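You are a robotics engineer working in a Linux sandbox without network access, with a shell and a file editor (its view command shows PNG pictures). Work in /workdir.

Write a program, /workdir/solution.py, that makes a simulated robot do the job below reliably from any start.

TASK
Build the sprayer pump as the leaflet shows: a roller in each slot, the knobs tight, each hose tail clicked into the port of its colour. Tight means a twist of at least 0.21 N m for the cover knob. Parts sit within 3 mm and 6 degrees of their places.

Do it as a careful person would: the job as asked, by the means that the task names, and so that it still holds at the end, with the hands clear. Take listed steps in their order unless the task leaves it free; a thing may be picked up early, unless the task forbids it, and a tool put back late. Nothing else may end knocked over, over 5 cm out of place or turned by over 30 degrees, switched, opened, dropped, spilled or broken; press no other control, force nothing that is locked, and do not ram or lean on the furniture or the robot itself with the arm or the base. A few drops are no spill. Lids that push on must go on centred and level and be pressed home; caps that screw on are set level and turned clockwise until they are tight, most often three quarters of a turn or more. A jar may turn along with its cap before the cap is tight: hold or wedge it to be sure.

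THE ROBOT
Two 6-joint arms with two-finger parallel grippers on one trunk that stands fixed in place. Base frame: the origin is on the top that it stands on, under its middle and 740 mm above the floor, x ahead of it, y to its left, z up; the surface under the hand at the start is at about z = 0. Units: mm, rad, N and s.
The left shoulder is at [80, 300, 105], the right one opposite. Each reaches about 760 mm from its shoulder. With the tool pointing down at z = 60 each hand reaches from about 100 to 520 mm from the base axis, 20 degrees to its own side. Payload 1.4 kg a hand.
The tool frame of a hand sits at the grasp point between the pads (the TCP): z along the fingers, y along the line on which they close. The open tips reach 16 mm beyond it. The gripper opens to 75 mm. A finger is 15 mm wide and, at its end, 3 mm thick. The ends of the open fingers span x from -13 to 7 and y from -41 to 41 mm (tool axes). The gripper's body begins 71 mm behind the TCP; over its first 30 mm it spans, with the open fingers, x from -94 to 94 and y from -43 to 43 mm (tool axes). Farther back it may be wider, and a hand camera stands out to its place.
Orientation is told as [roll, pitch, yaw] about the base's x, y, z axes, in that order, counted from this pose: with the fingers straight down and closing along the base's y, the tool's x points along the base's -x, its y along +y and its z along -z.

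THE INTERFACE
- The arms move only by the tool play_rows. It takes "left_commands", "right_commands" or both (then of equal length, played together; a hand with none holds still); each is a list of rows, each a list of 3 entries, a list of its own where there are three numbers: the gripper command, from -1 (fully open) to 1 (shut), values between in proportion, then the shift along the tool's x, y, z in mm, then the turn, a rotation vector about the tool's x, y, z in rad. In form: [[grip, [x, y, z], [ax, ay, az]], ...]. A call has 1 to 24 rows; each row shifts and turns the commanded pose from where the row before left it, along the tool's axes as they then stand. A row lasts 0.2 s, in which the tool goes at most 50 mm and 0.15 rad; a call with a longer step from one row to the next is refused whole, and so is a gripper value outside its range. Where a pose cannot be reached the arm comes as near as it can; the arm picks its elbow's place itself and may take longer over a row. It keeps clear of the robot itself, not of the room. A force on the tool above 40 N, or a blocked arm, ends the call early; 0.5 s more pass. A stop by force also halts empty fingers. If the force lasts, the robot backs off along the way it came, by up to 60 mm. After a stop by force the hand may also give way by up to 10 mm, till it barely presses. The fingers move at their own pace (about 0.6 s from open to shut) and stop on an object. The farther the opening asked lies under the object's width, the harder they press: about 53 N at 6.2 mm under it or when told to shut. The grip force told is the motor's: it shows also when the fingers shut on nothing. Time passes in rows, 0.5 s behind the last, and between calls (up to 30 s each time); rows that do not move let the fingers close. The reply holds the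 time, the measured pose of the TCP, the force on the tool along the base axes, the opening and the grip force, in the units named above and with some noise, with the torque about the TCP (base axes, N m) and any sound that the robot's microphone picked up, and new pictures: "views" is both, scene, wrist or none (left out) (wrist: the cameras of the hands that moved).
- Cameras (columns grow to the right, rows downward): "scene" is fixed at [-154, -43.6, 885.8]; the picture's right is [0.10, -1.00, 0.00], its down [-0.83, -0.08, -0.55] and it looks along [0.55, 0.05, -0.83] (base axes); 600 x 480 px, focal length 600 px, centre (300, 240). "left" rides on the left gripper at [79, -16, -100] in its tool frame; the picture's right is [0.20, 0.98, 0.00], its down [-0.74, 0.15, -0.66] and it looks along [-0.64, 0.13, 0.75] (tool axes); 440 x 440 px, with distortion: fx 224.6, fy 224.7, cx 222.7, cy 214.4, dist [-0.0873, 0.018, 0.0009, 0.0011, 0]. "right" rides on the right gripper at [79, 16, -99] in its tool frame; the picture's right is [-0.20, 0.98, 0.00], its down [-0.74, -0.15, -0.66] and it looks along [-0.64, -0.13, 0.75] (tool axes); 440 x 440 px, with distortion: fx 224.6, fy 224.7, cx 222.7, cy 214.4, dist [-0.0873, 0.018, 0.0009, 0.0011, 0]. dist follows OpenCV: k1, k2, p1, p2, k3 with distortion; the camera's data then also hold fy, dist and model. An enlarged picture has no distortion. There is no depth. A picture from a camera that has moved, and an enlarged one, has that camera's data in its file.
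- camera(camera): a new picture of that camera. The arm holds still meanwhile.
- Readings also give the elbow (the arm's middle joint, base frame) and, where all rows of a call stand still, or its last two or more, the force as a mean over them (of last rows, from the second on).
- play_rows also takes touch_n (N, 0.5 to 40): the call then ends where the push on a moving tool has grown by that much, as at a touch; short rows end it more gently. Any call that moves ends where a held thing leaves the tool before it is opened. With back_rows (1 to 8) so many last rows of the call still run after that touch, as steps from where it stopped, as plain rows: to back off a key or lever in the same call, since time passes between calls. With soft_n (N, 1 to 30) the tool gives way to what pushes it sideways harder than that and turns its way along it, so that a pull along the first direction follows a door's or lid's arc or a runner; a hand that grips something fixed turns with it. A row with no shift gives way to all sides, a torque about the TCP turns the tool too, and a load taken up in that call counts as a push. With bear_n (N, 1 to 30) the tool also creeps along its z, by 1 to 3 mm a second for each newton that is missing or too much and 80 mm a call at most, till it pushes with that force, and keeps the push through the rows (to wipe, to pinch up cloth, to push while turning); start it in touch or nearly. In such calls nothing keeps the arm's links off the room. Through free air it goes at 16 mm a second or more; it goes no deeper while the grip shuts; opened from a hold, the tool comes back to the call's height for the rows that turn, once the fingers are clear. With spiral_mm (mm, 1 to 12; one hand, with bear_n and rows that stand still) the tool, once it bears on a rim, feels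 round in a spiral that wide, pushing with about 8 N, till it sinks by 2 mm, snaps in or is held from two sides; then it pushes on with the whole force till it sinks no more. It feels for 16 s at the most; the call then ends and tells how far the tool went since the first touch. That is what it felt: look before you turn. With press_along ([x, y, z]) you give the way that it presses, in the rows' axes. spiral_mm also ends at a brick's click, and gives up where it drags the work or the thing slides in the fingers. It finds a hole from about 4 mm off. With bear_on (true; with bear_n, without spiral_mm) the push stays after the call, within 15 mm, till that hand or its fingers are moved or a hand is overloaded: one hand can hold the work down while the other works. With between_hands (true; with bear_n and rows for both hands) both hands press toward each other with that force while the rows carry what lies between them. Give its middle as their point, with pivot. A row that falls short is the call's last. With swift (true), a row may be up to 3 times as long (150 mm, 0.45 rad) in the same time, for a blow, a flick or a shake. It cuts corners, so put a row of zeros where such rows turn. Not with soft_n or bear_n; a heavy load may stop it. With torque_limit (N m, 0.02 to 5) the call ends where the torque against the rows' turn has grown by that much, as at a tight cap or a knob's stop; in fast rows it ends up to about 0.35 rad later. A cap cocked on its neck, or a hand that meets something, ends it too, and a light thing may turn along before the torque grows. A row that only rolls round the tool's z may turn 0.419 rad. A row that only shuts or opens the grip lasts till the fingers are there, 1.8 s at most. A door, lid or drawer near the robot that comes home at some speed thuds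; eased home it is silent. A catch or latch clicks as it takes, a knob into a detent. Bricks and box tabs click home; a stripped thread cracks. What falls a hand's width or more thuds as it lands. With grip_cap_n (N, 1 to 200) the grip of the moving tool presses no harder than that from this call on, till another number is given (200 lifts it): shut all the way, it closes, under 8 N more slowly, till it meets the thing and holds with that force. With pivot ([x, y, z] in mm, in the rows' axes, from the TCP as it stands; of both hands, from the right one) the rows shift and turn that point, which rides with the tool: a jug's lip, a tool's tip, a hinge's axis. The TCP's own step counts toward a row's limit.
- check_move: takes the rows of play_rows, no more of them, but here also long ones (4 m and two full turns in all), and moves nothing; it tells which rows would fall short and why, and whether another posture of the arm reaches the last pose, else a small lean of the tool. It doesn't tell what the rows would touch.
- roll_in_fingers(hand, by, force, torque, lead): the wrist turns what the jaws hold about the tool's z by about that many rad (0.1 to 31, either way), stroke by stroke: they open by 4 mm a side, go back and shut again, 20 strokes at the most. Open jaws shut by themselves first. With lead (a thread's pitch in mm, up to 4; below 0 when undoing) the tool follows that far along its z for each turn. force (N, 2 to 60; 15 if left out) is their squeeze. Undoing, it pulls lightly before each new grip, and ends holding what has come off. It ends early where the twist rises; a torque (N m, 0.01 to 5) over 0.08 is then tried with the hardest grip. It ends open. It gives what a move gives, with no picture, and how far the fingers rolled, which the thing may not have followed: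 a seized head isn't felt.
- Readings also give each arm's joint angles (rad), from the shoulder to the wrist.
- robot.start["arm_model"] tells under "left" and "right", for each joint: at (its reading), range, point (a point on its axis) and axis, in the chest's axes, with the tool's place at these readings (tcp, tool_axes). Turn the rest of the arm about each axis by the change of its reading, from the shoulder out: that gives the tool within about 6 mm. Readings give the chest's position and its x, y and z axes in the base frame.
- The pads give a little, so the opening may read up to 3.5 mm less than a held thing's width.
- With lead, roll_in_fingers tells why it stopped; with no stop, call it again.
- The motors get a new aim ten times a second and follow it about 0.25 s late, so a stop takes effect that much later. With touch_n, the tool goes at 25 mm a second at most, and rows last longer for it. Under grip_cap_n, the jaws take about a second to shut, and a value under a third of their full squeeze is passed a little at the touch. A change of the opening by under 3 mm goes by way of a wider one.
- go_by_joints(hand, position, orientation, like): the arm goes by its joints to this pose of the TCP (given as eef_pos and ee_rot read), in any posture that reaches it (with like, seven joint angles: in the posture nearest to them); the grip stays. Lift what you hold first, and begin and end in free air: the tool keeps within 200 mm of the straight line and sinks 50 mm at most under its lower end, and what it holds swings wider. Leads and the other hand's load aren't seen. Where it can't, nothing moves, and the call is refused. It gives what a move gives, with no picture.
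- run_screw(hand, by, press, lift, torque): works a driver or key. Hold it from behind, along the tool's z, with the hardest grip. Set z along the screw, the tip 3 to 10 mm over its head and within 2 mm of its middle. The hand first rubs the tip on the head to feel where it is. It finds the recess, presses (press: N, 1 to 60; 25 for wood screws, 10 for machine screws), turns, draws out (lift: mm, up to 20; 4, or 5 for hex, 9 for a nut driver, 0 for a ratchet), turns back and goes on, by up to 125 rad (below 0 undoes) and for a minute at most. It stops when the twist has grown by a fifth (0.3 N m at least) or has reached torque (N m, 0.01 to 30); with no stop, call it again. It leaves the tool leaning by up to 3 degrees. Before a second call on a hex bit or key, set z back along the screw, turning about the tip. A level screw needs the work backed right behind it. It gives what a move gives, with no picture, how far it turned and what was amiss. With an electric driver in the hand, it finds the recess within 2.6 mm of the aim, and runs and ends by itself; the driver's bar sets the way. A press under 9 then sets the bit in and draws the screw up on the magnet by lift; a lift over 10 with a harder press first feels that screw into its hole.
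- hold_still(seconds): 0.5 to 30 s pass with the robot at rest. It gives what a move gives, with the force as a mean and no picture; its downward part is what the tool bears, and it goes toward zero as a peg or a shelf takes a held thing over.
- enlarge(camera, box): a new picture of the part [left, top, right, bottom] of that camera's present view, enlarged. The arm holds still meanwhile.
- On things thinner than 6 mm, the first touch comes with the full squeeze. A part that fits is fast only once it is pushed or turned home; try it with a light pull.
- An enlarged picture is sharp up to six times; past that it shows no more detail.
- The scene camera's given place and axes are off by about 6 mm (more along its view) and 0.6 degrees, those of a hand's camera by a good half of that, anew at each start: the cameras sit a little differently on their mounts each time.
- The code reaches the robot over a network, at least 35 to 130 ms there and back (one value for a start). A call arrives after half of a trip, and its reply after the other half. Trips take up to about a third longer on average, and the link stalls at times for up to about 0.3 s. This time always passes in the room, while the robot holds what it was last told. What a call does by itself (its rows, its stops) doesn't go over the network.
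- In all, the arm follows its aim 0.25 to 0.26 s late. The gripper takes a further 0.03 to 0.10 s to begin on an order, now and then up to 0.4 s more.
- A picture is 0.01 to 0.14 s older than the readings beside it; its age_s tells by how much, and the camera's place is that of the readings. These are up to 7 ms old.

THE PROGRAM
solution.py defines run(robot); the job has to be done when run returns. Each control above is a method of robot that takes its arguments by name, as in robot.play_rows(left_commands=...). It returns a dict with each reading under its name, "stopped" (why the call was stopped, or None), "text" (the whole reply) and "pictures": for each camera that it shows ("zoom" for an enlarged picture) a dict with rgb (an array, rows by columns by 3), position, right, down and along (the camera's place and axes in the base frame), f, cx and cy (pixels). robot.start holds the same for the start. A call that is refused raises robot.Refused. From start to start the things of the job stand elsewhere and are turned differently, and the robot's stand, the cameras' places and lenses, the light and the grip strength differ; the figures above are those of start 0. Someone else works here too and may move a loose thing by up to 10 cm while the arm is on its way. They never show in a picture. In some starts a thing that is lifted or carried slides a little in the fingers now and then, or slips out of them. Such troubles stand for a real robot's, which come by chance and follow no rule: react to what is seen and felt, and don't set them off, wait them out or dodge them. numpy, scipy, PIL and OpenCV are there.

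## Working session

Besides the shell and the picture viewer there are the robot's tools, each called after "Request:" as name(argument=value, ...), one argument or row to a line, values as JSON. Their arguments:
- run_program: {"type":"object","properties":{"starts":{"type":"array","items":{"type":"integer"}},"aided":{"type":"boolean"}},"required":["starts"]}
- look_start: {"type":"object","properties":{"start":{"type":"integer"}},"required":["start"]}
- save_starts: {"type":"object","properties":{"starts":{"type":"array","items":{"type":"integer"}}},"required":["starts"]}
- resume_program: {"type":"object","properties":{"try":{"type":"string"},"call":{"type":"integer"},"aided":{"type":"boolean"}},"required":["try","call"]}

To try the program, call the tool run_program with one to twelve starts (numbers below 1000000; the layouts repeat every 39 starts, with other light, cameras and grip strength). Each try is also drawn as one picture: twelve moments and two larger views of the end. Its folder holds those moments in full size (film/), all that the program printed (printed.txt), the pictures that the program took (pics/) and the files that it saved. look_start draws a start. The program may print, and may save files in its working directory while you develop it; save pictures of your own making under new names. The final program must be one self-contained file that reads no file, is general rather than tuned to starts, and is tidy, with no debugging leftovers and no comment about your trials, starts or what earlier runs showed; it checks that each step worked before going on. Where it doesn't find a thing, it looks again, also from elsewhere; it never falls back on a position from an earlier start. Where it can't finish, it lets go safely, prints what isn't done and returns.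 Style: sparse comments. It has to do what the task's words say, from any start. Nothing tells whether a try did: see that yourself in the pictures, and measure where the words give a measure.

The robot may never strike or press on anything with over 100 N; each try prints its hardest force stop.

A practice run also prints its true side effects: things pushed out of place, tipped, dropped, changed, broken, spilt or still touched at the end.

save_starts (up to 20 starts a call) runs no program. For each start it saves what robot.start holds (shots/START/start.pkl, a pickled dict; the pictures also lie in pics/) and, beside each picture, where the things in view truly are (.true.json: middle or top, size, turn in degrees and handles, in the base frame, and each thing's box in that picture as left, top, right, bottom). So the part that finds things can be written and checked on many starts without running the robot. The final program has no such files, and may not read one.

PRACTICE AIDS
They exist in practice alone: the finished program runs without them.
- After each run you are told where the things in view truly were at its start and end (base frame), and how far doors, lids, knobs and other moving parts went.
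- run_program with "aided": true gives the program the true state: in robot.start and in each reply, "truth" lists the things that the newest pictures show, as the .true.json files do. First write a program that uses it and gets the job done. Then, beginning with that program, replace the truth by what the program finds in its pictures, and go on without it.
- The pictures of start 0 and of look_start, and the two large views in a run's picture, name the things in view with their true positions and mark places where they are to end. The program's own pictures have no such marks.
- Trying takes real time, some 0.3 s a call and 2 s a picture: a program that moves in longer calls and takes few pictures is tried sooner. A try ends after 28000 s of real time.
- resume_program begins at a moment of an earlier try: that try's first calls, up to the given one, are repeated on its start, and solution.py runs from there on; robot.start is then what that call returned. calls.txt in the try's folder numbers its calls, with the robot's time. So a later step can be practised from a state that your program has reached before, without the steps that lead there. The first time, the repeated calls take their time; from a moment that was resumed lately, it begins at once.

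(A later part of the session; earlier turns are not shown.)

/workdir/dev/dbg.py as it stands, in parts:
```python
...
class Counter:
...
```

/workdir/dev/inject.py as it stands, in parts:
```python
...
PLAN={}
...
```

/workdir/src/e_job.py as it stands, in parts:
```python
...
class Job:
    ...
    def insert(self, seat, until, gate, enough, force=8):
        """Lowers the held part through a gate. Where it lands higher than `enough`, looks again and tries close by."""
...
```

```bash
cd /workdir && cat > solution.py <<'EOF'
import sys; sys.path.insert(0,'/workdir/dev')
from dbg import *
import inject
G,R='green hose tail','red hose tail'
inject.PLAN.update({51:[(G,'unlatch',9)],52:[(R,'unlatch',9)],53:[(G,'unlatch',5),(R,'unlatch',13)],54:[(G,'drop',12)],55:[(R,'drop',5)],56:[(G,'fail',8),(R,'drop',14)]})
def run(robot):
    core.run(Counter(robot))
EOF
```

```text
(no output)
```

Request:
run_program(
  starts=[22,24,30,51,52,53,54,55,56,57,58,59],
  aided=true,
)

```text
start 22: the program ran to its end; ended at 1641 s after 1267 calls; force stops 0; side effects: none; picture: runs/048_start22/film.png
truly, at the start (base frame, mm): rotor middle [537.0, 134.0, 60.0], turned -135.0 degrees; roller middle [527.0, 258.0, 30.0], turned -135.0 degrees; roller middle [491.0, 223.0, 30.0], turned -135.0 degrees; roller middle [456.0, 187.0, 30.0], turned -135.0 degrees; roller middle [490.0, 295.0, 30.0], turned -135.0 degrees; roller middle [455.0, 260.0, 30.0], turned -135.0 degrees; roller middle [419.0, 224.0, 30.0], turned -135.0 degrees; pump cover middle [261.0, -140.0, 39.0], turned -135.0 degrees; bearing middle [329.0, 166.0, 24.0], turned -135.0 degrees; cover knob middle [202.0, -4.0, 26.0], turned -135.0 degrees; cover knob middle [158.0,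 -47.0, 26.0], turned -135.0 degrees; cover knob middle [114.0, -91.0, 26.0], turned -135.0 degrees; green hose tail middle [279.0, 117.0, 43.0], turned -135.0 degrees; red hose tail middle [237.0, 74.0, 43.0], turned -135.0 degrees; lid middle [315.0, -428.0, 173.0], turned -135.0 degrees; spray can middle [315.0, -428.0, 89.0], turned -135.0 degrees
truly, at the end (base frame, mm): rotor middle [361.0, 50.0, 70.0], turned -135.0 degrees; roller middle [384.0, 44.0, 50.0], turned -147.0 degrees; roller middle [344.0, 33.0, 50.0], turned 134.0 degrees; roller middle [378.0, 67.0, 50.0], turned -109.0 degrees; roller middle [355.0, 73.0, 50.0], turned -67.0 degrees; roller middle [338.0, 56.0, 50.0], turned 75.0 degrees; pump cover middle [370.0, 40.0, 79.0], turned -135.0 degrees; bearing middle [361.0, 50.0, 86.0], turned -150.0 degrees; cover knob middle [403.0, 7.0, 88.0], turned -72.0 degrees; cover knob middle [379.0, 100.0, 88.0], turned -27.0 degrees; cover knob middle [311.0, 32.0, 88.0], turned -31.0 degrees; green hose tail middle [426.0, 107.0, 69.0], turned -134.0 degrees; red hose tail middle [304.0, -14.0, 69.0], turned -136.0 degrees; lid middle [315.0, -428.0, 173.0], turned -135.0 degrees; spray can middle [315.0, -428.0, 89.0], turned -135.0 degrees; pump body middle [370.0, 41.0, 49.0], turned -135.0 degrees
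cover: it would not go in
The pump is built.

start 24: the program ran to its end; ended at 1389 s after 934 calls; force stops 0; side effects: none; picture: runs/048_start24/film.png
truly, at the start (base frame, mm): rotor middle [537.0, 134.0, 60.0], turned -135.0 degrees; roller middle [527.0, 258.0, 30.0], turned -135.0 degrees; roller middle [491.0, 223.0, 30.0], turned -135.0 degrees; roller middle [456.0, 187.0, 30.0], turned -135.0 degrees; roller middle [490.0, 295.0, 30.0], turned -135.0 degrees; roller middle [455.0, 260.0, 30.0], turned -135.0 degrees; roller middle [419.0, 224.0, 30.0], turned -135.0 degrees; pump cover middle [261.0, -140.0, 39.0], turned -135.0 degrees; bearing middle [329.0, 166.0, 24.0], turned -135.0 degrees; cover knob middle [202.0, -4.0, 26.0], turned -135.0 degrees; cover knob middle [158.0, -47.0, 26.0], turned -135.0 degrees; cover knob middle [114.0, -91.0, 26.0], turned -135.0 degrees; green hose tail middle [279.0, 117.0, 43.0], turned -135.0 degrees; red hose tail middle [237.0, 74.0, 43.0], turned -135.0 degrees; lid middle [315.0, -428.0, 173.0], turned -135.0 degrees; spray can middle [315.0, -428.0, 89.0], turned -135.0 degrees
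truly, at the end (base frame, mm): rotor middle [360.0, 50.0, 70.0], turned -135.0 degrees; roller middle [383.0, 44.0, 50.0], turned -143.0 degrees; roller middle [343.0, 33.0, 50.0], turned 134.0 degrees; roller middle [377.0, 67.0, 50.0], turned -107.0 degrees; roller middle [355.0, 73.0, 50.0], turned -67.0 degrees; roller middle [338.0, 56.0, 50.0], turned 82.0 degrees; pump cover middle [370.0, 40.0, 79.0], turned -135.0 degrees; bearing middle [360.0, 50.0, 86.0], turned -147.0 degrees; cover knob middle [403.0, 8.0, 88.0], turned -72.0 degrees; cover knob middle [378.0, 100.0, 88.0], turned -24.0 degrees; cover knob middle [311.0, 33.0, 88.0], turned -32.0 degrees; green hose tail middle [425.0, 107.0, 69.0], turned -135.0 degrees; red hose tail middle [303.0, -14.0, 69.0], turned -135.0 degrees; lid middle [315.0, -428.0, 173.0], turned -135.0 degrees; spray can middle [315.0, -428.0, 89.0], turned -135.0 degrees; pump body middle [370.0, 41.0, 49.0], turned -135.0 degrees
The pump is built.

start 30: the program ran to its end; ended at 1380 s after 1018 calls; force stops 0; side effects: none; picture: runs/048_start30/film.png
truly, at the start (base frame, mm): rotor middle [537.0, 134.0, 60.0], turned -135.0 degrees; roller middle [527.0, 258.0, 30.0], turned -135.0 degrees; roller middle [491.0, 223.0, 30.0], turned -135.0 degrees; roller middle [456.0, 187.0, 30.0], turned -135.0 degrees; roller middle [490.0, 295.0, 30.0], turned -135.0 degrees; roller middle [455.0, 260.0, 30.0], turned -135.0 degrees; roller middle [419.0, 224.0, 30.0], turned -135.0 degrees; pump cover middle [261.0, -140.0, 39.0], turned -135.0 degrees; bearing middle [329.0, 166.0, 24.0], turned -135.0 degrees; cover knob middle [202.0, -4.0, 26.0], turned -135.0 degrees; cover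 knob middle [158.0, -47.0, 26.0], turned -135.0 degrees; cover knob middle [114.0, -91.0, 26.0], turned -135.0 degrees; green hose tail middle [279.0, 117.0, 43.0], turned -135.0 degrees; lid middle [315.0, -428.0, 173.0], turned -135.0 degrees; spray can middle [315.0, -428.0, 89.0], turned -135.0 degrees; pump body middle [370.0, 40.0, 49.0], turned -135.0 degrees
truly, at the end (base frame, mm): rotor middle [361.0, 50.0, 70.0], turned -135.0 degrees; roller middle [384.0, 44.0, 50.0], turned -141.0 degrees; roller middle [344.0, 33.0, 50.0], turned 145.0 degrees; roller middle [378.0, 67.0, 50.0], turned -130.0 degrees; roller middle [355.0, 73.0, 50.0], turned -67.0 degrees; roller middle [338.0, 56.0, 50.0], turned 81.0 degrees; pump cover middle [371.0, 41.0, 79.0], turned -135.0 degrees; bearing middle [361.0, 50.0, 86.0], turned -146.0 degrees; cover knob middle [403.0, 8.0, 88.0], turned -62.0 degrees; cover knob middle [311.0, 33.0, 88.0], turned -37.0 degrees; red hose tail middle [304.0, -14.0, 69.0], turned -135.0 degrees; lid middle [315.0, -428.0, 173.0], turned -135.0 degrees; spray can middle [315.0, -428.0, 89.0], turned -135.0 degrees; pump body middle [370.0, 41.0, 49.0], turned -135.0 degrees; sprayer pump board middle [357.0, 53.0, 15.0], turned -135.0 degrees; ear defenders middle [159.0, -499.0, 41.0], turned -155.0 degrees
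The pump is built.

start 51: the program ran to its end; ended at 1393 s after 1023 calls; force stops 0; side effects: none; picture: runs/048_start51/film.png
truly, at the start (base frame, mm): rotor middle [537.0, 134.0, 60.0], turned -135.0 degrees; roller middle [527.0, 258.0, 30.0], turned -135.0 degrees; roller middle [491.0, 223.0, 30.0], turned -135.0 degrees; roller middle [456.0, 187.0, 30.0], turned -135.0 degrees; roller middle [490.0, 295.0, 30.0], turned -135.0 degrees; roller middle [455.0, 260.0, 30.0], turned -135.0 degrees; roller middle [419.0, 224.0, 30.0], turned -135.0 degrees; pump cover middle [261.0, -140.0, 39.0], turned -135.0 degrees; bearing middle [329.0, 166.0, 24.0], turned -135.0 degrees; cover knob middle [202.0, -4.0, 26.0], turned -135.0 degrees; cover knob middle [158.0, -47.0, 26.0], turned -135.0 degrees; cover knob middle [114.0, -91.0, 26.0], turned -135.0 degrees; green hose tail middle [279.0, 117.0, 43.0], turned -135.0 degrees; red hose tail middle [237.0, 74.0, 43.0], turned -135.0 degrees; lid middle [315.0, -428.0, 173.0], turned -135.0 degrees; spray can middle [315.0, -428.0, 89.0], turned -135.0 degrees
truly, at the end (base frame, mm): rotor middle [360.0, 51.0, 70.0], turned -135.0 degrees; roller middle [383.0, 44.0, 50.0], turned -143.0 degrees; roller middle [344.0, 34.0, 50.0], turned 129.0 degrees; roller middle [377.0, 67.0, 50.0], turned -119.0 degrees; roller middle [354.0, 73.0, 50.0], turned -66.0 degrees; roller middle [338.0, 57.0, 50.0], turned 82.0 degrees; pump cover middle [370.0, 41.0, 79.0], turned -135.0 degrees; bearing middle [360.0, 51.0, 86.0], turned -146.0 degrees; cover knob middle [403.0, 8.0, 88.0], turned -84.0 degrees; cover knob middle [378.0, 100.0, 88.0], turned -26.0 degrees; cover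 knob middle [311.0, 33.0, 88.0], turned -49.0 degrees; green hose tail middle [425.0, 108.0, 69.0], turned -134.0 degrees; red hose tail middle [303.0, -14.0, 69.0], turned -135.0 degrees; lid middle [315.0, -428.0, 173.0], turned -135.0 degrees; spray can middle [315.0, -428.0, 89.0], turned -135.0 degrees; pump body middle [370.0, 41.0, 49.0], turned -135.0 degrees
green hose tail: it is not in its place
The pump is built.

start 52: the program ran to its end; ended at 1595 s after 1098 calls; force stops 0; side effects: none; picture: runs/048_start52/film.png
truly, at the start (base frame, mm): rotor middle [537.0, 134.0, 60.0], turned -135.0 degrees; roller middle [527.0, 258.0, 30.0], turned -135.0 degrees; roller middle [491.0, 223.0, 30.0], turned -135.0 degrees; roller middle [456.0, 187.0, 30.0], turned -135.0 degrees; roller middle [490.0, 295.0, 30.0], turned -135.0 degrees; roller middle [455.0, 260.0, 30.0], turned -135.0 degrees; roller middle [419.0, 224.0, 30.0], turned -135.0 degrees; pump cover middle [261.0, -140.0, 39.0], turned -135.0 degrees; bearing middle [329.0, 166.0, 24.0], turned -135.0 degrees; cover knob middle [202.0, -4.0, 26.0], turned -135.0 degrees; cover knob middle [158.0, -47.0, 26.0], turned -135.0 degrees; cover knob middle [114.0, -91.0, 26.0], turned -135.0 degrees; green hose tail middle [279.0, 117.0, 43.0], turned -135.0 degrees; red hose tail middle [237.0, 74.0, 43.0], turned -135.0 degrees; lid middle [315.0, -428.0, 173.0], turned -135.0 degrees; spray can middle [315.0, -428.0, 89.0], turned -135.0 degrees
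truly, at the end (base frame, mm): rotor middle [361.0, 51.0, 70.0], turned -134.0 degrees; roller middle [384.0, 45.0, 50.0], turned -143.0 degrees; roller middle [367.0, 28.0, 50.0], turned 160.0 degrees; roller middle [345.0, 33.0, 50.0], turned -13.0 degrees; roller middle [378.0, 67.0, 50.0], turned 52.0 degrees; roller middle [355.0, 75.0, 50.0], turned 161.0 degrees; roller middle [338.0, 57.0, 50.0], turned -142.0 degrees; pump cover middle [371.0, 41.0, 79.0], turned -135.0 degrees; bearing middle [361.0, 51.0, 86.0], turned -140.0 degrees; cover knob middle [403.0, 8.0, 88.0], turned -78.0 degrees; cover knob middle [379.0, 100.0, 88.0], turned -55.0 degrees; cover knob middle [311.0, 33.0, 88.0], turned -63.0 degrees; green hose tail middle [426.0, 108.0, 69.0], turned -135.0 degrees; red hose tail middle [303.0, -13.0, 69.0], turned -136.0 degrees; lid middle [315.0, -428.0, 173.0], turned -135.0 degrees; spray can middle [315.0, -428.0, 89.0], turned -135.0 degrees
red hose tail: it is not in its place
The pump is built.

start 53: the program ran to its end; ended at 1443 s after 1038 calls; force stops 0; side effects: none; picture: runs/048_start53/film.png
truly, at the start (base frame, mm): rotor middle [537.0, 134.0, 60.0], turned -135.0 degrees; roller middle [527.0, 258.0, 30.0], turned -135.0 degrees; roller middle [491.0, 223.0, 30.0], turned -135.0 degrees; roller middle [456.0, 187.0, 30.0], turned -135.0 degrees; roller middle [490.0, 295.0, 30.0], turned -135.0 degrees; roller middle [455.0, 260.0, 30.0], turned -135.0 degrees; roller middle [419.0, 224.0, 30.0], turned -135.0 degrees; pump cover middle [261.0, -140.0, 39.0], turned -135.0 degrees; bearing middle [329.0, 166.0, 24.0], turned -135.0 degrees; cover knob middle [202.0, -4.0, 26.0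], turned -135.0 degrees; cover knob middle [158.0, -47.0, 26.0], turned -135.0 degrees; cover knob middle [114.0, -91.0, 26.0], turned -135.0 degrees; green hose tail middle [279.0, 117.0, 43.0], turned -135.0 degrees; red hose tail middle [237.0, 74.0, 43.0], turned -135.0 degrees; lid middle [315.0, -428.0, 173.0], turned -135.0 degrees; spray can middle [315.0, -428.0, 89.0], turned -135.0 degrees
truly, at the end (base frame, mm): rotor middle [361.0, 50.0, 70.0], turned -135.0 degrees; roller middle [383.0, 44.0, 50.0], turned -139.0 degrees; roller middle [367.0, 26.0, 50.0], turned -178.0 degrees; roller middle [344.0, 34.0, 50.0], turned 122.0 degrees; roller middle [378.0, 67.0, 50.0], turned -101.0 degrees; roller middle [354.0, 74.0, 50.0], turned -62.0 degrees; roller middle [338.0, 57.0, 50.0], turned 81.0 degrees; pump cover middle [370.0, 40.0, 79.0], turned -135.0 degrees; bearing middle [361.0, 50.0, 86.0], turned -150.0 degrees; cover knob middle [403.0, 7.0, 88.0], turned -68.0 degrees; cover knob middle [379.0, 100.0, 88.0], turned -26.0 degrees; cover knob middle [311.0, 32.0, 88.0], turned -32.0 degrees; green hose tail middle [425.0, 107.0, 69.0], turned -135.0 degrees; red hose tail middle [303.0, -14.0, 69.0], turned -135.0 degrees; lid middle [315.0, -428.0, 173.0], turned -135.0 degrees; spray can middle [315.0, -428.0, 89.0], turned -135.0 degrees
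red hose tail: it is not in its place
The pump is built.

start 54: the program ran to its end; ended at 1384 s after 982 calls; force stops 0; side effects: none; picture: runs/048_start54/film.png
truly, at the start (base frame, mm): rotor middle [537.0, 134.0, 60.0], turned -135.0 degrees; roller middle [527.0, 258.0, 30.0], turned -135.0 degrees; roller middle [491.0, 223.0, 30.0], turned -135.0 degrees; roller middle [456.0, 187.0, 30.0], turned -135.0 degrees; roller middle [490.0, 295.0, 30.0], turned -135.0 degrees; roller middle [455.0, 260.0, 30.0], turned -135.0 degrees; roller middle [419.0, 224.0, 30.0], turned -135.0 degrees; pump cover middle [261.0, -140.0, 39.0], turned -135.0 degrees; bearing middle [329.0, 166.0, 24.0], turned -135.0 degrees; cover knob middle [202.0, -4.0, 26.0], turned -135.0 degrees; cover knob middle [158.0, -47.0, 26.0], turned -135.0 degrees; green hose tail middle [279.0, 117.0, 43.0], turned -135.0 degrees; red hose tail middle [237.0, 74.0, 43.0], turned -135.0 degrees; lid middle [315.0, -428.0, 173.0], turned -135.0 degrees; spray can middle [315.0, -428.0, 89.0], turned -135.0 degrees; ear defenders middle [159.0, -499.0, 41.0], turned -155.0 degrees
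truly, at the end (base frame, mm): rotor middle [361.0, 50.0, 70.0], turned -134.0 degrees; roller middle [383.0, 44.0, 50.0], turned -144.0 degrees; roller middle [344.0, 33.0, 50.0], turned 129.0 degrees; roller middle [378.0, 67.0, 50.0], turned -119.0 degrees; roller middle [354.0, 73.0, 50.0], turned -59.0 degrees; roller middle [336.0, 56.0, 50.0], turned 86.0 degrees; pump cover middle [370.0, 40.0, 79.0], turned -135.0 degrees; bearing middle [361.0, 50.0, 86.0], turned -147.0 degrees; cover knob middle [403.0, 8.0, 88.0], turned -71.0 degrees; cover knob middle [378.0, 100.0, 88.0], turned -25.0 degrees; cover knob middle [311.0, 33.0, 88.0], turned -31.0 degrees; green hose tail middle [425.0, 107.0, 69.0], turned -133.0 degrees; red hose tail middle [303.0, -14.0, 69.0], turned -135.0 degrees; lid middle [315.0, -428.0, 173.0], turned -135.0 degrees; spray can middle [315.0, -428.0, 89.0], turned -135.0 degrees; ear defenders middle [159.0, -499.0, 41.0], turned -155.0 degrees
green hose tail: injected drop
The pump is built.

start 55: the program ran to its end; ended at 1454 s after 1080 calls; force stops 0; side effects: none; picture: runs/048_start55/film.png
truly, at the start (base frame, mm): rotor middle [537.0, 134.0, 60.0], turned -135.0 degrees; roller middle [527.0, 258.0, 30.0], turned -135.0 degrees; roller middle [491.0, 223.0, 30.0], turned -135.0 degrees; roller middle [456.0, 187.0, 30.0], turned -135.0 degrees; roller middle [490.0, 295.0, 30.0], turned -135.0 degrees; roller middle [455.0, 260.0, 30.0], turned -135.0 degrees; roller middle [419.0, 224.0, 30.0], turned -135.0 degrees; pump cover middle [261.0, -140.0, 39.0], turned -135.0 degrees; bearing middle [329.0, 166.0, 24.0], turned -135.0 degrees; cover knob middle [202.0, -4.0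, 26.0], turned -135.0 degrees; cover knob middle [158.0, -47.0, 26.0], turned -135.0 degrees; cover knob middle [114.0, -91.0, 26.0], turned -135.0 degrees; green hose tail middle [279.0, 117.0, 43.0], turned -135.0 degrees; red hose tail middle [237.0, 74.0, 43.0], turned -135.0 degrees; lid middle [315.0, -428.0, 173.0], turned -135.0 degrees; spray can middle [315.0, -428.0, 89.0], turned -135.0 degrees
truly, at the end (base frame, mm): rotor middle [361.0, 50.0, 70.0], turned -135.0 degrees; roller middle [384.0, 45.0, 50.0], turned -143.0 degrees; roller middle [366.0, 28.0, 50.0], turned 157.0 degrees; roller middle [344.0, 34.0, 50.0], turned 129.0 degrees; roller middle [377.0, 67.0, 50.0], turned -105.0 degrees; roller middle [355.0, 74.0, 50.0], turned -20.0 degrees; roller middle [338.0, 57.0, 50.0], turned 90.0 degrees; pump cover middle [370.0, 41.0, 79.0], turned -135.0 degrees; bearing middle [360.0, 50.0, 86.0], turned -149.0 degrees; cover knob middle [403.0, 8.0, 88.0], turned -85.0 degrees; cover knob middle [379.0, 100.0, 88.0], turned -38.0 degrees; cover knob middle [311.0, 33.0, 88.0], turned -44.0 degrees; green hose tail middle [425.0, 107.0, 69.0], turned -135.0 degrees; red hose tail middle [303.0, -14.0, 69.0], turned -135.0 degrees; lid middle [315.0, -428.0, 173.0], turned -135.0 degrees; spray can middle [315.0, -428.0, 89.0], turned -135.0 degrees
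red hose tail: injected drop
The pump is built.

start 56: the program ran to its end; ended at 1503 s after 1049 calls; force stops 0; side effects: none; picture: runs/048_start56/film.png
truly, at the start (base frame, mm): rotor middle [537.0, 134.0, 60.0], turned -135.0 degrees; roller middle [527.0, 258.0, 30.0], turned -135.0 degrees; roller middle [491.0, 223.0, 30.0], turned -135.0 degrees; roller middle [456.0, 187.0, 30.0], turned -135.0 degrees; roller middle [490.0, 295.0, 30.0], turned -135.0 degrees; roller middle [455.0, 260.0, 30.0], turned -135.0 degrees; roller middle [419.0, 224.0, 30.0], turned -135.0 degrees; pump cover middle [261.0, -140.0, 39.0], turned -135.0 degrees; bearing middle [329.0, 166.0, 24.0], turned -135.0 degrees; cover knob middle [202.0, -4.0, 26.0], turned -135.0 degrees; cover knob middle [158.0, -47.0, 26.0], turned -135.0 degrees; cover knob middle [114.0, -91.0, 26.0], turned -135.0 degrees; green hose tail middle [279.0, 117.0, 43.0], turned -135.0 degrees; red hose tail middle [237.0, 74.0, 43.0], turned -135.0 degrees; lid middle [315.0, -428.0, 173.0], turned -135.0 degrees; spray can middle [315.0, -428.0, 89.0], turned -135.0 degrees
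truly, at the end (base frame, mm): rotor middle [361.0, 50.0, 70.0], turned -135.0 degrees; roller middle [383.0, 44.0, 50.0], turned -142.0 degrees; roller middle [344.0, 34.0, 50.0], turned 130.0 degrees; roller middle [377.0, 67.0, 50.0], turned -116.0 degrees; roller middle [354.0, 73.0, 50.0], turned -61.0 degrees; roller middle [337.0, 57.0, 50.0], turned 85.0 degrees; pump cover middle [370.0, 41.0, 79.0], turned -135.0 degrees; bearing middle [361.0, 50.0, 86.0], turned -147.0 degrees; cover knob middle [403.0, 8.0, 88.0], turned -70.0 degrees; cover knob middle [379.0, 100.0, 88.0], turned -28.0 degrees; cover knob middle [311.0, 33.0, 88.0], turned -35.0 degrees; green hose tail middle [425.0, 107.0, 69.0], turned -136.0 degrees; red hose tail middle [303.0, -14.0, 69.0], turned -135.0 degrees; lid middle [315.0, -428.0, 173.0], turned -135.0 degrees; spray can middle [315.0, -428.0, 89.0], turned -135.0 degrees; pump body middle [370.0, 41.0, 49.0], turned -135.0 degrees
knob 1: it is no longer where it was
green hose tail: injected fail
red hose tail: injected drop
The pump is built.

start 57: the program ran to its end; ended at 1381 s after 980 calls; force stops 0; side effects: none; picture: runs/048_start57/film.png
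truly, at the start (base frame, mm): rotor middle [537.0, 134.0, 60.0], turned -135.0 degrees; roller middle [527.0, 258.0, 30.0], turned -135.0 degrees; roller middle [491.0, 223.0, 30.0], turned -135.0 degrees; roller middle [456.0, 187.0, 30.0], turned -135.0 degrees; roller middle [490.0, 295.0, 30.0], turned -135.0 degrees; roller middle [455.0, 260.0, 30.0], turned -135.0 degrees; roller middle [419.0, 224.0, 30.0], turned -135.0 degrees; pump cover middle [261.0, -140.0, 39.0], turned -135.0 degrees; bearing middle [329.0, 166.0, 24.0], turned -135.0 degrees; cover knob middle [202.0, -4.0, 26.0], turned -135.0 degrees; cover knob middle [158.0, -47.0, 26.0], turned -135.0 degrees; cover knob middle [114.0, -91.0, 26.0], turned -135.0 degrees; green hose tail middle [279.0, 117.0, 43.0], turned -135.0 degrees; lid middle [315.0, -428.0, 173.0], turned -135.0 degrees; spray can middle [315.0, -428.0, 89.0], turned -135.0 degrees; ear defenders middle [159.0, -499.0, 41.0], turned -155.0 degrees
truly, at the end (base frame, mm): rotor middle [361.0, 50.0, 70.0], turned -135.0 degrees; roller middle [385.0, 43.0, 50.0], turned -138.0 degrees; roller middle [344.0, 33.0, 50.0], turned 141.0 degrees; roller middle [377.0, 67.0, 50.0], turned -119.0 degrees; roller middle [354.0, 72.0, 50.0], turned -64.0 degrees; roller middle [337.0, 55.0, 50.0], turned 83.0 degrees; pump cover middle [370.0, 40.0, 79.0], turned -135.0 degrees; bearing middle [361.0, 50.0, 86.0], turned -143.0 degrees; cover knob middle [403.0, 7.0, 88.0], turned -63.0 degrees; cover knob middle [311.0, 32.0, 88.0], turned -38.0 degrees; red hose tail middle [303.0, -14.0, 69.0], turned -135.0 degrees; lid middle [315.0, -428.0, 173.0], turned -135.0 degrees; spray can middle [315.0, -428.0, 89.0],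 turned -135.0 degrees; pump body middle [370.0, 41.0, 49.0], turned -135.0 degrees; ear defenders middle [159.0, -499.0, 41.0], turned -155.0 degrees; sprayer pump board middle [357.0, 53.0, 15.0], turned -135.0 degrees
The pump is built.

start 58: the program ran to its end; ended at 1449 s after 1020 calls; force stops 0; side effects: none; picture: runs/048_start58/film.png
truly, at the start (base frame, mm): rotor middle [537.0, 134.0, 60.0], turned -135.0 degrees; roller middle [527.0, 258.0, 30.0], turned -135.0 degrees; roller middle [491.0, 223.0, 30.0], turned -135.0 degrees; roller middle [456.0, 187.0, 30.0], turned -135.0 degrees; roller middle [490.0, 295.0, 30.0], turned -135.0 degrees; roller middle [455.0, 260.0, 30.0], turned -135.0 degrees; roller middle [419.0, 224.0, 30.0], turned -135.0 degrees; pump cover middle [261.0, -140.0, 39.0], turned -135.0 degrees; bearing middle [329.0, 166.0, 24.0], turned -135.0 degrees; cover knob middle [202.0, -4.0, 26.0], turned -135.0 degrees; cover knob middle [158.0, -47.0, 26.0], turned -135.0 degrees; cover knob middle [114.0, -91.0, 26.0], turned -135.0 degrees; green hose tail middle [279.0, 117.0, 43.0], turned -135.0 degrees; red hose tail middle [237.0, 74.0, 43.0], turned -135.0 degrees; lid middle [315.0, -428.0, 173.0], turned -135.0 degrees; spray can middle [315.0, -428.0, 89.0], turned -135.0 degrees
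truly, at the end (base frame, mm): rotor middle [361.0, 51.0, 70.0], turned -135.0 degrees; roller middle [383.0, 44.0, 50.0], turned -143.0 degrees; roller middle [344.0, 34.0, 50.0], turned 145.0 degrees; roller middle [378.0, 68.0, 50.0], turned -120.0 degrees; roller middle [354.0, 73.0, 50.0], turned -69.0 degrees; roller middle [338.0, 57.0, 50.0], turned 76.0 degrees; pump cover middle [370.0, 41.0, 79.0], turned -135.0 degrees; bearing middle [361.0, 51.0, 86.0], turned -148.0 degrees; cover knob middle [403.0, 8.0, 88.0], turned -65.0 degrees; cover knob middle [378.0, 100.0, 88.0], turned -28.0 degrees; cover knob middle [311.0, 33.0, 88.0], turned -34.0 degrees; green hose tail middle [425.0, 108.0, 69.0], turned -135.0 degrees; red hose tail middle [303.0, -14.0, 69.0], turned -135.0 degrees; lid middle [315.0, -428.0, 173.0], turned -135.0 degrees; spray can middle [315.0, -428.0, 89.0], turned -135.0 degrees; pump body middle [370.0, 41.0, 49.0], turned -135.0 degrees
The pump is built.

start 59: the program ran to its end; ended at 1406 s after 953 calls; force stops 0; side effects: none; picture: runs/048_start59/film.png
truly, at the start (base frame, mm): rotor middle [537.0, 134.0, 60.0], turned -135.0 degrees; roller middle [527.0, 258.0, 30.0], turned -135.0 degrees; roller middle [491.0, 223.0, 30.0], turned -135.0 degrees; roller middle [456.0, 187.0, 30.0], turned -135.0 degrees; roller middle [490.0, 295.0, 30.0], turned -135.0 degrees; roller middle [455.0, 260.0, 30.0], turned -135.0 degrees; roller middle [419.0, 224.0, 30.0], turned -135.0 degrees; pump cover middle [261.0, -140.0, 39.0], turned -135.0 degrees; bearing middle [329.0, 166.0, 24.0], turned -135.0 degrees; cover knob middle [202.0, -4.0, 26.0], turned -135.0 degrees; cover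 knob middle [158.0, -47.0, 26.0], turned -135.0 degrees; cover knob middle [114.0, -91.0, 26.0], turned -135.0 degrees; green hose tail middle [279.0, 117.0, 43.0], turned -135.0 degrees; red hose tail middle [237.0, 74.0, 43.0], turned -135.0 degrees; lid middle [315.0, -428.0, 173.0], turned -135.0 degrees; spray can middle [315.0, -428.0, 89.0], turned -135.0 degrees
truly, at the end (base frame, mm): rotor middle [361.0, 50.0, 70.0], turned -135.0 degrees; roller middle [384.0, 44.0, 50.0], turned -143.0 degrees; roller middle [344.0, 34.0, 50.0], turned 143.0 degrees; roller middle [378.0, 66.0, 50.0], turned -119.0 degrees; roller middle [355.0, 73.0, 50.0], turned -68.0 degrees; roller middle [338.0, 57.0, 50.0], turned 79.0 degrees; pump cover middle [371.0, 40.0, 79.0], turned -135.0 degrees; bearing middle [361.0, 50.0, 86.0], turned -142.0 degrees; cover knob middle [403.0, 7.0, 88.0], turned -67.0 degrees; cover knob middle [379.0, 99.0, 88.0], turned -23.0 degrees; cover knob middle [311.0, 32.0, 88.0], turned -35.0 degrees; green hose tail middle [426.0, 107.0, 69.0], turned -136.0 degrees; red hose tail middle [303.0, -14.0, 69.0], turned -136.0 degrees; lid middle [315.0, -428.0, 173.0], turned -135.0 degrees; spray can middle [315.0, -428.0, 89.0], turned -135.0 degrees; pump body middle [370.0, 40.0, 49.0], turned -135.0 degrees
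The pump is built.
```

```bash
cd /workdir; f=runs/048_start22/dbg.txt; grep -n "cal 1[0-9]\|finger" $f | tail -4 | cut -c1-260; a=$(grep -n "STEP cover" $f | cut -d: -f1); b=$(grep -n "STEP bearing" $f | cut -d: -f1); sed -n "${a},${b}p" $f | grep -v "^ *[0-9]* *[0-9.]* n[0-9]" | cut -c1-200 | head -130
```

```text
82:  fit v6 finger (0.84 -1.59 1.15 yaw 0.2 lean 0.22 0.04) d [0.84 -1.59 1.15 | -0.04 0.22 0.18] share 0.85 n 526
83:  fit v6 finger (0.84 -1.59 1.16 yaw 0.2 lean 0.23 0.04) d [0.84 -1.59 1.16 | -0.04 0.23 0.18] share 0.85 n 524
84:  fit v6 finger (0.84 -1.59 1.16 yaw 0.2 lean 0.23 0.04) d [0.84 -1.59 1.16 | -0.04 0.23 0.18] share 0.85 n 524
85:  cal 12 rms [0.52 0.29 0.18 0.08 0.12 0.08] off [ 0.21  1.19  0.14 -1.05 -0.27  0.27] back [0.11 0.03 0.01 0.02 0.08 0.05] flange [0.54 0.54 -0.52 | -0.11 0.01 -0.05] pump in base (364.88 43.69 -5.84 yaw -135.2 lean 1.30 -0.12)
STEP cover call 387 t 448 05:21:13
PLAN cover (204.28 45.30 51.00 yaw -0.1 lean 0.00 0.00) -> (0.00 -5.00 91.20 yaw 0.0 lean 0.00 0.00) tilt 0.24 swing 0.10 -0.36 room 13.7 cpu 6.6
  fit v94 cover (205.63 44.41 51.51 yaw -0.1 lean 0.03 -0.18) d [-0.40 -0.02 0.51 | 0.18 0.03 0.00] share 0.95 n 223
  fit v94 cover (205.65 44.50 51.48 yaw 5.6 lean -0.51 -0.08) d [-0.37 0.11 0.48 | 0.03 -0.51 -0.12] share 0.65 n 153
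  LOC cover share 0.95 n 223
  fit v95 cover (204.96 44.89 51.84 yaw 0.1 lean -0.11 -0.23) d [0.18 -0.36 0.33 | 0.23 -0.11 0.14] share 0.91 n 201
  fit v95 cover (204.99 45.04 51.76 yaw 5.9 lean -0.67 -0.08) d [-0.66 -0.15 0.25 | 0.01 -0.68 0.22] share 0.67 n 148
  LOC cover share 0.91 n 201
  fit v96 cover (205.82 44.94 52.46 yaw -0.0 lean -0.11 -0.36) d [0.02 -0.79 0.62 | 0.36 -0.11 -0.08] share 0.84 n 173
  fit v96 cover (205.87 45.01 52.45 yaw 5.8 lean -0.47 -0.35) d [-0.83 -0.63 0.61 | 0.30 -0.51 -0.01] share 0.61 n 126
  LOC cover share 0.84 n 173
  fit v97 cover (205.82 44.71 52.48 yaw -0.1 lean -0.11 -0.34) d [-0.00 -0.22 0.02 | 0.34 -0.11 -0.05] share 0.87 n 178
  fit v97 cover (205.88 44.70 52.53 yaw 5.7 lean -0.47 -0.28) d [0.03 -0.24 0.07 | 0.23 -0.50 -0.01] share 0.63 n 130
  LOC cover share 0.87 n 178
  fit v98 cover (206.71 48.01 77.47 yaw -0.2 lean -0.49 -1.35) d [-0.92 -0.36 0.56 | 0.41 -0.12 -0.04] share 0.87 n 169
  hold (tool frame) top [-1.4  -0.03  4.8 ] foot [ 4.48  0.11 29.09] vs plan [-0.31 -1.26 0.22 | 0.21 0.26 -0.55] depth 11.2 True
  HOLDT est-true [1.79 0.07 1.29] tilt est 1.4 true 1
  RET pick None
  fit v99 cover (1.65 -7.08 161.93 yaw 0.7 lean -0.21 -0.01) d [-0.13 -1.26 -0.28 | 0.20 -0.77 -0.89] share 0.45 n 88
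  fit v99 cover (0.89 -5.51 156.32 yaw 0.1 lean 2.87 15.20) d [-0.47 0.97 -0.29 | 1.56 -1.48 -1.25] share 0.26 n 47
  fit v99 cover (1.57 -6.55 161.01 yaw 1.9 lean 1.39 1.39) d [-0.19 1.05 -1.20 | -1.15 0.87 0.29] share 0.45 n 89
  fit v99 cover (1.32 -1.63 156.72 yaw 1.0 lean -0.07 0.21) d [-0.32 -1.29 0.53 | -0.01 -0.63 -0.65] share 0.38 n 75
  fit v99 cover (1.41 -4.94 157.40 yaw -0.7 lean 1.63 8.98) d [-0.64 -1.29 1.16 | -0.44 -0.82 -2.26] share 0.41 n 80
  hold (tool frame) top [-1.4  -0.03  4.8 ] foot [ 4.48  0.11 29.09] vs plan [-0.31 -1.26 0.22 | 0.21 0.26 -0.55] depth 11.2 False
  HOLDT est-true [-0.17  1.06  2.66] tilt est 0.6 true 3
  fit v100 cover (0.62 -8.07 152.29 yaw 0.5 lean -1.12 1.17) d [-0.50 -0.85 -0.36 | -0.22 -1.40 -0.27] share 0.50 n 98
  fit v100 cover (0.55 -8.05 152.30 yaw 1.4 lean 0.06 0.94) d [0.32 0.06 -0.35 | 0.02 -0.22 0.66] share 0.45 n 88
  fit v100 cover (0.33 -5.61 145.86 yaw -1.4 lean 2.36 15.50) d [-0.33 1.53 -0.73 | 1.97 -1.94 -2.06] share 0.27 n 48
  fit v100 cover (0.47 -6.06 147.85 yaw -1.9 lean 1.30 9.60) d [-0.04 -1.03 1.23 | -0.32 -1.01 -2.65] share 0.44 n 87
  fit v100 cover (-0.25 -9.80 152.22 yaw -0.6 lean 1.77 8.13) d [-0.74 0.93 -1.01 | 1.16 -0.54 -1.22] share 0.35 n 68
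  hold (tool frame) top [-0.36 -0.37  4.76] foot [ 5.48 -0.85 29.06] vs plan [-0.25 -2.34 0.00 | -0.05 -1.14 -0.81] depth 11.0 True
  HOLDT est-true [-0.67  0.01  3.51] tilt est 1.6 true 3
  fit v101 pump (-0.62 0.25 0.24 yaw 0.1 lean 0.00 -0.17) d [-0.61 0.39 0.33 | 0.07 -0.14 -0.85] share 0.82 n 112
  ERR cover ahead -1.23 aside -0.07 z 3.26
  RET fetch 
  RET lower 30.334348186476888
  RET insert 
  fit v102 cover (-1.09 -4.48 121.57 yaw 1.8 lean -0.90 1.38) d [-0.74 0.13 -0.17 | -0.78 -0.04 1.69] share 0.47 n 94
  fit v102 cover (-1.10 -1.85 114.93 yaw -1.8 lean 2.60 14.51) d [0.63 1.84 -0.73 | 2.61 -0.65 -1.86] share 0.44 n 79
  fit v102 cover (-1.22 -3.61 120.17 yaw 1.5 lean 0.30 2.77) d [-0.00 1.02 -1.56 | -2.16 1.18 1.42] share 0.64 n 124
  fit v102 cover (-1.32 -2.07 116.76 yaw 0.6 lean 2.00 9.24) d [-0.32 -0.50 1.09 | -0.35 0.77 0.64] share 0.39 n 76
  fit v102 cover (-1.32 -4.55 121.17 yaw -0.9 lean 1.12 7.42) d [-0.33 0.94 -0.87 | 1.49 -0.11 -1.02] share 0.35 n 67
  hold (tool frame) top [-0.36 -0.37  4.76] foot [ 5.48 -0.85 29.06] vs plan [-0.25 -2.34 0.00 | -0.05 -1.14 -0.81] depth 11.0 False
  HOLDT est-true [-0.9   0.06  3.12] tilt est 1.0 true 3
  fit v103 pump (-1.17 0.44 0.30 yaw 0.0 lean 0.17 0.05) d [-0.55 0.19 0.06 | -0.22 0.17 -0.03] share 0.71 n 84
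  ERR cover ahead -0.59 aside 0.68 z 2.93
  RET lower 17.815163122638467
  fit v104 cover (-1.93 -3.14 120.08 yaw 1.4 lean -0.44 1.17) d [-0.52 0.64 -1.73 | -0.15 0.37 0.94] share 0.64 n 126
  hold (tool frame) top [-0.73  0.06  6.45] foot [ 5.2  -0.27 30.73] vs plan [-0.47 -1.49 -1.55 | -0.17 -0.75 0.10] depth 9.5 True
  HOLDT est-true [-2.15  0.7   0.31] tilt est 1.2 true 1
  fit v105 pump (-1.18 0.61 0.01 yaw 0.0 lean 0.13 0.09) d [-0.01 0.17 -0.30 | -0.05 -0.04 -0.03] share 0.67 n 81
  ERR cover ahead -0.19 aside 1.20 z 0.31
  RET lower 17.55196891104555
  fit v106 cover (-1.38 -3.55 121.65 yaw 1.2 lean -0.43 0.03) d [-0.25 -0.16 -0.24 | 0.02 -0.11 0.84] share 0.60 n 119
  hold (tool frame) top [-0.75  0.05  6.49] foot [ 5.13 -0.32 30.78] vs plan [-0.45 -1.47 -1.58 | -0.08 -0.85 0.99] depth 9.4 True
  HOLDT est-true [-1.57  0.54  0.14] tilt est 0.4 true 0
  fit v107 pump (-0.60 0.32 -0.19 yaw 0.0 lean 0.10 0.13) d [0.58 -0.29 -0.19 | -0.04 -0.03 0.03] share 0.73 n 88
  ERR cover ahead -0.15 aside 1.14 z 0.34
  RET lower 18.01832631713225
  fit v108 cover (-0.23 -5.69 120.77 yaw 0.5 lean -0.35 -0.19) d [-0.03 -0.23 0.27 | 0.00 -0.13 0.57] share 0.64 n 128
  hold (tool frame) top [-0.69  0.    6.4 ] foot [ 5.16 -0.41 30.71] vs plan [-0.42 -1.56 -1.51 | -0.03 -0.97 1.51] depth 9.5 True
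  HOLDT est-true [-0.98  0.57  0.31] tilt est 0.4 true 0
  fit v109 pump (0.17 0.07 -0.02 yaw -0.1 lean 0.13 0.19) d [0.77 -0.25 0.17 | -0.06 0.03 -0.12] share 0.70 n 82
  ERR cover ahead -0.03 aside 1.41 z 0.36
  RET lower 17.93218689800348
  fit v110 cover (0.35 -3.27 120.70 yaw 0.1 lean -0.40 -0.18) d [0.16 0.17 -0.36 | 0.54 -0.21 -0.05] share 0.62 n 125
  hold (tool frame) top [-0.68  0.01  6.48] foot [ 4.89 -0.4  30.85] vs plan [-0.43 -1.54 -1.59 | 0.58 -1.13 1.49] depth 9.4 True
  HOLDT est-true [-1.    0.87  0.24] tilt est 0.4 true 0
  fit v111 pump (1.08 0.60 0.07 yaw -0.1 lean -0.06 0.08) d [0.91 0.53 0.10 | 0.11 -0.19 0.02] share 0.70 n 85
  ERR cover ahead -0.13 aside 1.98 z 0.18
  RET lower 17.191220882495656
  fit v112 cover (0.11 -3.69 121.56 yaw -0.4 lean -0.43 -0.01) d [-0.40 0.05 0.15 | -0.07 -0.01 -0.08] share 0.61 n 122
  hold (tool frame) top [-0.74  0.04  6.53] foot [ 4.86 -0.39 30.89] vs plan [-0.44 -1.47 -1.62 | 0.52 -1.17 1.38] depth 9.4 True
  HOLDT est-true [-1.11  0.41  0.07] tilt est 0.4 true 0
  fit v113 pump (0.09 0.27 0.30 yaw -0.0 lean 0.01 0.11) d [-0.99 -0.33 0.22 | -0.03 0.07 0.06] share 0.72 n 86
  ERR cover ahead -0.25 aside 1.21 z -0.21
  RET lower 17.43000064779605
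  fit v114 cover (0.76 -5.32 121.54 yaw -0.5 lean -0.41 -0.29) d [-0.46 0.09 -0.24 | 0.23 -0.00 -0.05] share 0.61 n 122
  hold (tool frame) top [-0.64 -0.01  6.43] foot [ 4.85 -0.42 30.82] vs plan [-0.42 -1.60 -1.56 | 0.76 -1.19 1.31] depth 9.5 True
  HOLDT est-true [-1.16  0.96  0.11] tilt est 0.5 true 0
  fit v115 pump (0.29 0.51 0.27 yaw -0.0 lean -0.01 0.08) d [0.20 0.24 -0.02 | 0.03 -0.02 0.00] share 0.71 n 83
  ERR cover ahead 0.11 aside 1.47 z 0.85
  RET lower 17.58063383341441
  fit v116 cover (-1.17 -6.59 122.21 yaw -0.0 lean -0.48 -0.27) d [-0.19 0.24 -0.34 | -0.94 0.26 0.10] share 0.59 n 119
  hold (tool frame) top [-0.86  0.06  6.6 ] foot [ 5.   -0.34 30.9 ] vs plan [-0.42 -1.33 -1.67 | -0.08 -0.94 1.40] depth 9.3 True
  HOLDT est-true [-2.47  0.39  0.78] tilt est 0.5 true 0
  fit v117 pump (-1.18 -0.34 0.12 yaw 0.0 lean 0.17 0.19) d [-1.47 -0.85 -0.15 | -0.11 0.18 0.06] share 0.71 n 80
  ERR cover ahead 0.16 aside 1.65 z 0.68
  RET lower 18.07764273527856
  fit v118 cover (-0.57 -7.98 122.88 yaw 0.1 lean -0.54 -1.64) d [-0.35 0.05 -0.28 | -0.04 -0.06 0.27] share 0.56 n 111
  hold (tool frame) top [-0.91  0.09  6.67] foot [ 4.97 -0.33 30.96] vs plan [-0.43 -1.27 -1.72 | -0.11 -0.98 1.69] depth 9.3 True
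  HOLDT est-true [-1.9  -0.7  -0.22] tilt est 1.7 true 2
  fit v119 pump (-0.79 -1.35 0.01 yaw 0.0 lean 0.23 0.20) d [0.39 -1.02 -0.11 | -0.01 0.06 -0.02] share 0.71 n 81
  ERR cover ahead 0.07 aside 1.57 z 0.79
  RET lower 16.47724890116804
  fit v120 cover (-1.75 -3.49 119.21 yaw -0.1 lean -0.72 -0.01) d [-0.31 -0.31 0.29 | 0.86 -0.19 -0.39] share 0.65 n 130
  hold (tool frame) top [-0.62 -0.01  6.32] foot [ 4.86 -0.4  30.71] vs plan [-0.43 -1.64 -1.45 | 0.81 -1.16 1.32] depth 9.6 True
  HOLDT est-true [-1.58  0.61  0.71] tilt est 0.7 true 0
  fit v121 pump (-0.74 0.70 0.48 yaw 0.1 lean 0.04 -0.06) d [0.05 2.05 0.48 | 0.26 -0.19 0.08] share 0.72 n 86
  ERR cover ahead -0.10 aside 0.89 z 0.22
  RET lower 16.005590188383422
  fit v122 cover (0.58 -2.41 112.26 yaw -0.8 lean -0.84 0.38) d [-0.41 -0.12 0.05 | 2.02 -0.55 -0.60] share 0.65 n 129
  hold (tool frame) top [-0.43 -0.01  6.18] foot [ 4.14 -0.39 30.76] vs plan [-0.49 -1.85 -1.36 | 2.88 -1.69 0.79] depth 9.7 True
  HOLDT est-true [-0.47  1.6   0.67] tilt est 0.9 true 0
  fit v123 pump (0.74 1.33 0.08 yaw -0.1 lean -0.11 0.01) d [1.48 0.62 -0.40 | -0.07 -0.15 -0.24] share 0.74 n 90
  ERR cover ahead 0.12 aside 1.06 z 0.59
FAIL insert Failure('it would not go in')
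RECOVER
   T rotor [ 0.  -4.7 70. ] yaw 0.0 tilt 0 [24.0, 116.0]
   T roller [-12.   15.8  50. ] yaw -12.0 tilt 0 [34.0, 65.0]
   T roller [23.3 -5.4 50. ] yaw 269.0 tilt 0 [34.0, 65.0]
   T roller [-24.   -4.7  50. ] yaw 27.0 tilt 0 [34.0, 65.0]
   T roller [-12.7 -26.   50. ] yaw 68.0 tilt 0 [34.0, 65.0]
   T roller [ 11.3 -26.   50. ] yaw 210.0 tilt 0 [34.0, 65.0]
   T pump cover [ 1.4  9.4 99. ] yaw -6.0 tilt 0 [86.0, 112.0]
   T bearing [ -60.1 -110.1   24. ] yaw 0.0 tilt 0 [14.0, 34.0]
   T cover knob [149.9 -79.7  26. ] yaw 0.0 tilt 0 [14.0, 38.0]
   T cover knob [211.4 -80.4  26. ] yaw 0.0 tilt 0 [14.0, 38.0]
   T cover knob [273.7 -80.4  26. ] yaw 0.0 tilt 0 [14.0, 38.0]
   T green hose tail [   9.9 -110.8   43. ] yaw 0.0 tilt 0 [14.0, 72.0]
   T red hose tail [  70.  -110.1   43. ] yaw 0.0 tilt 0 [14.0, 72.0]
   T pump body [ 0.  8. 49.] yaw 0.0 tilt 0 [14.0, 84.0]
   T sprayer pump board [  0.  -10.4  15. ] yaw 0.0 tilt 0 [0.0, 29.0]
   T lid [369.8 300.  173. ] yaw 0.0 tilt 0 [147.0, 199.0]
  ANCHOR left ok [4.72 -1.86 -1.07 | 0.39 1.20 -0.15]
  fit v124 cover (204.40 42.89 83.84 yaw -0.5 lean -1.63 -3.46) d [-0.20 -0.40 -0.22 | 0.22 0.05 -0.14] share 0.66 n 131
  hold (tool frame) top [-0.48  0.01  6.32] foot [ 3.97 -0.33 30.91] vs plan [-0.48 -1.77 -1.48 | 3.14 -1.68 0.69] depth 9.6 True
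  HOLDT est-true [-2.33  0.34  1.19] tilt est 3.8 true 3
  RET lower -0.29003966676091153
  RET put_back None
```

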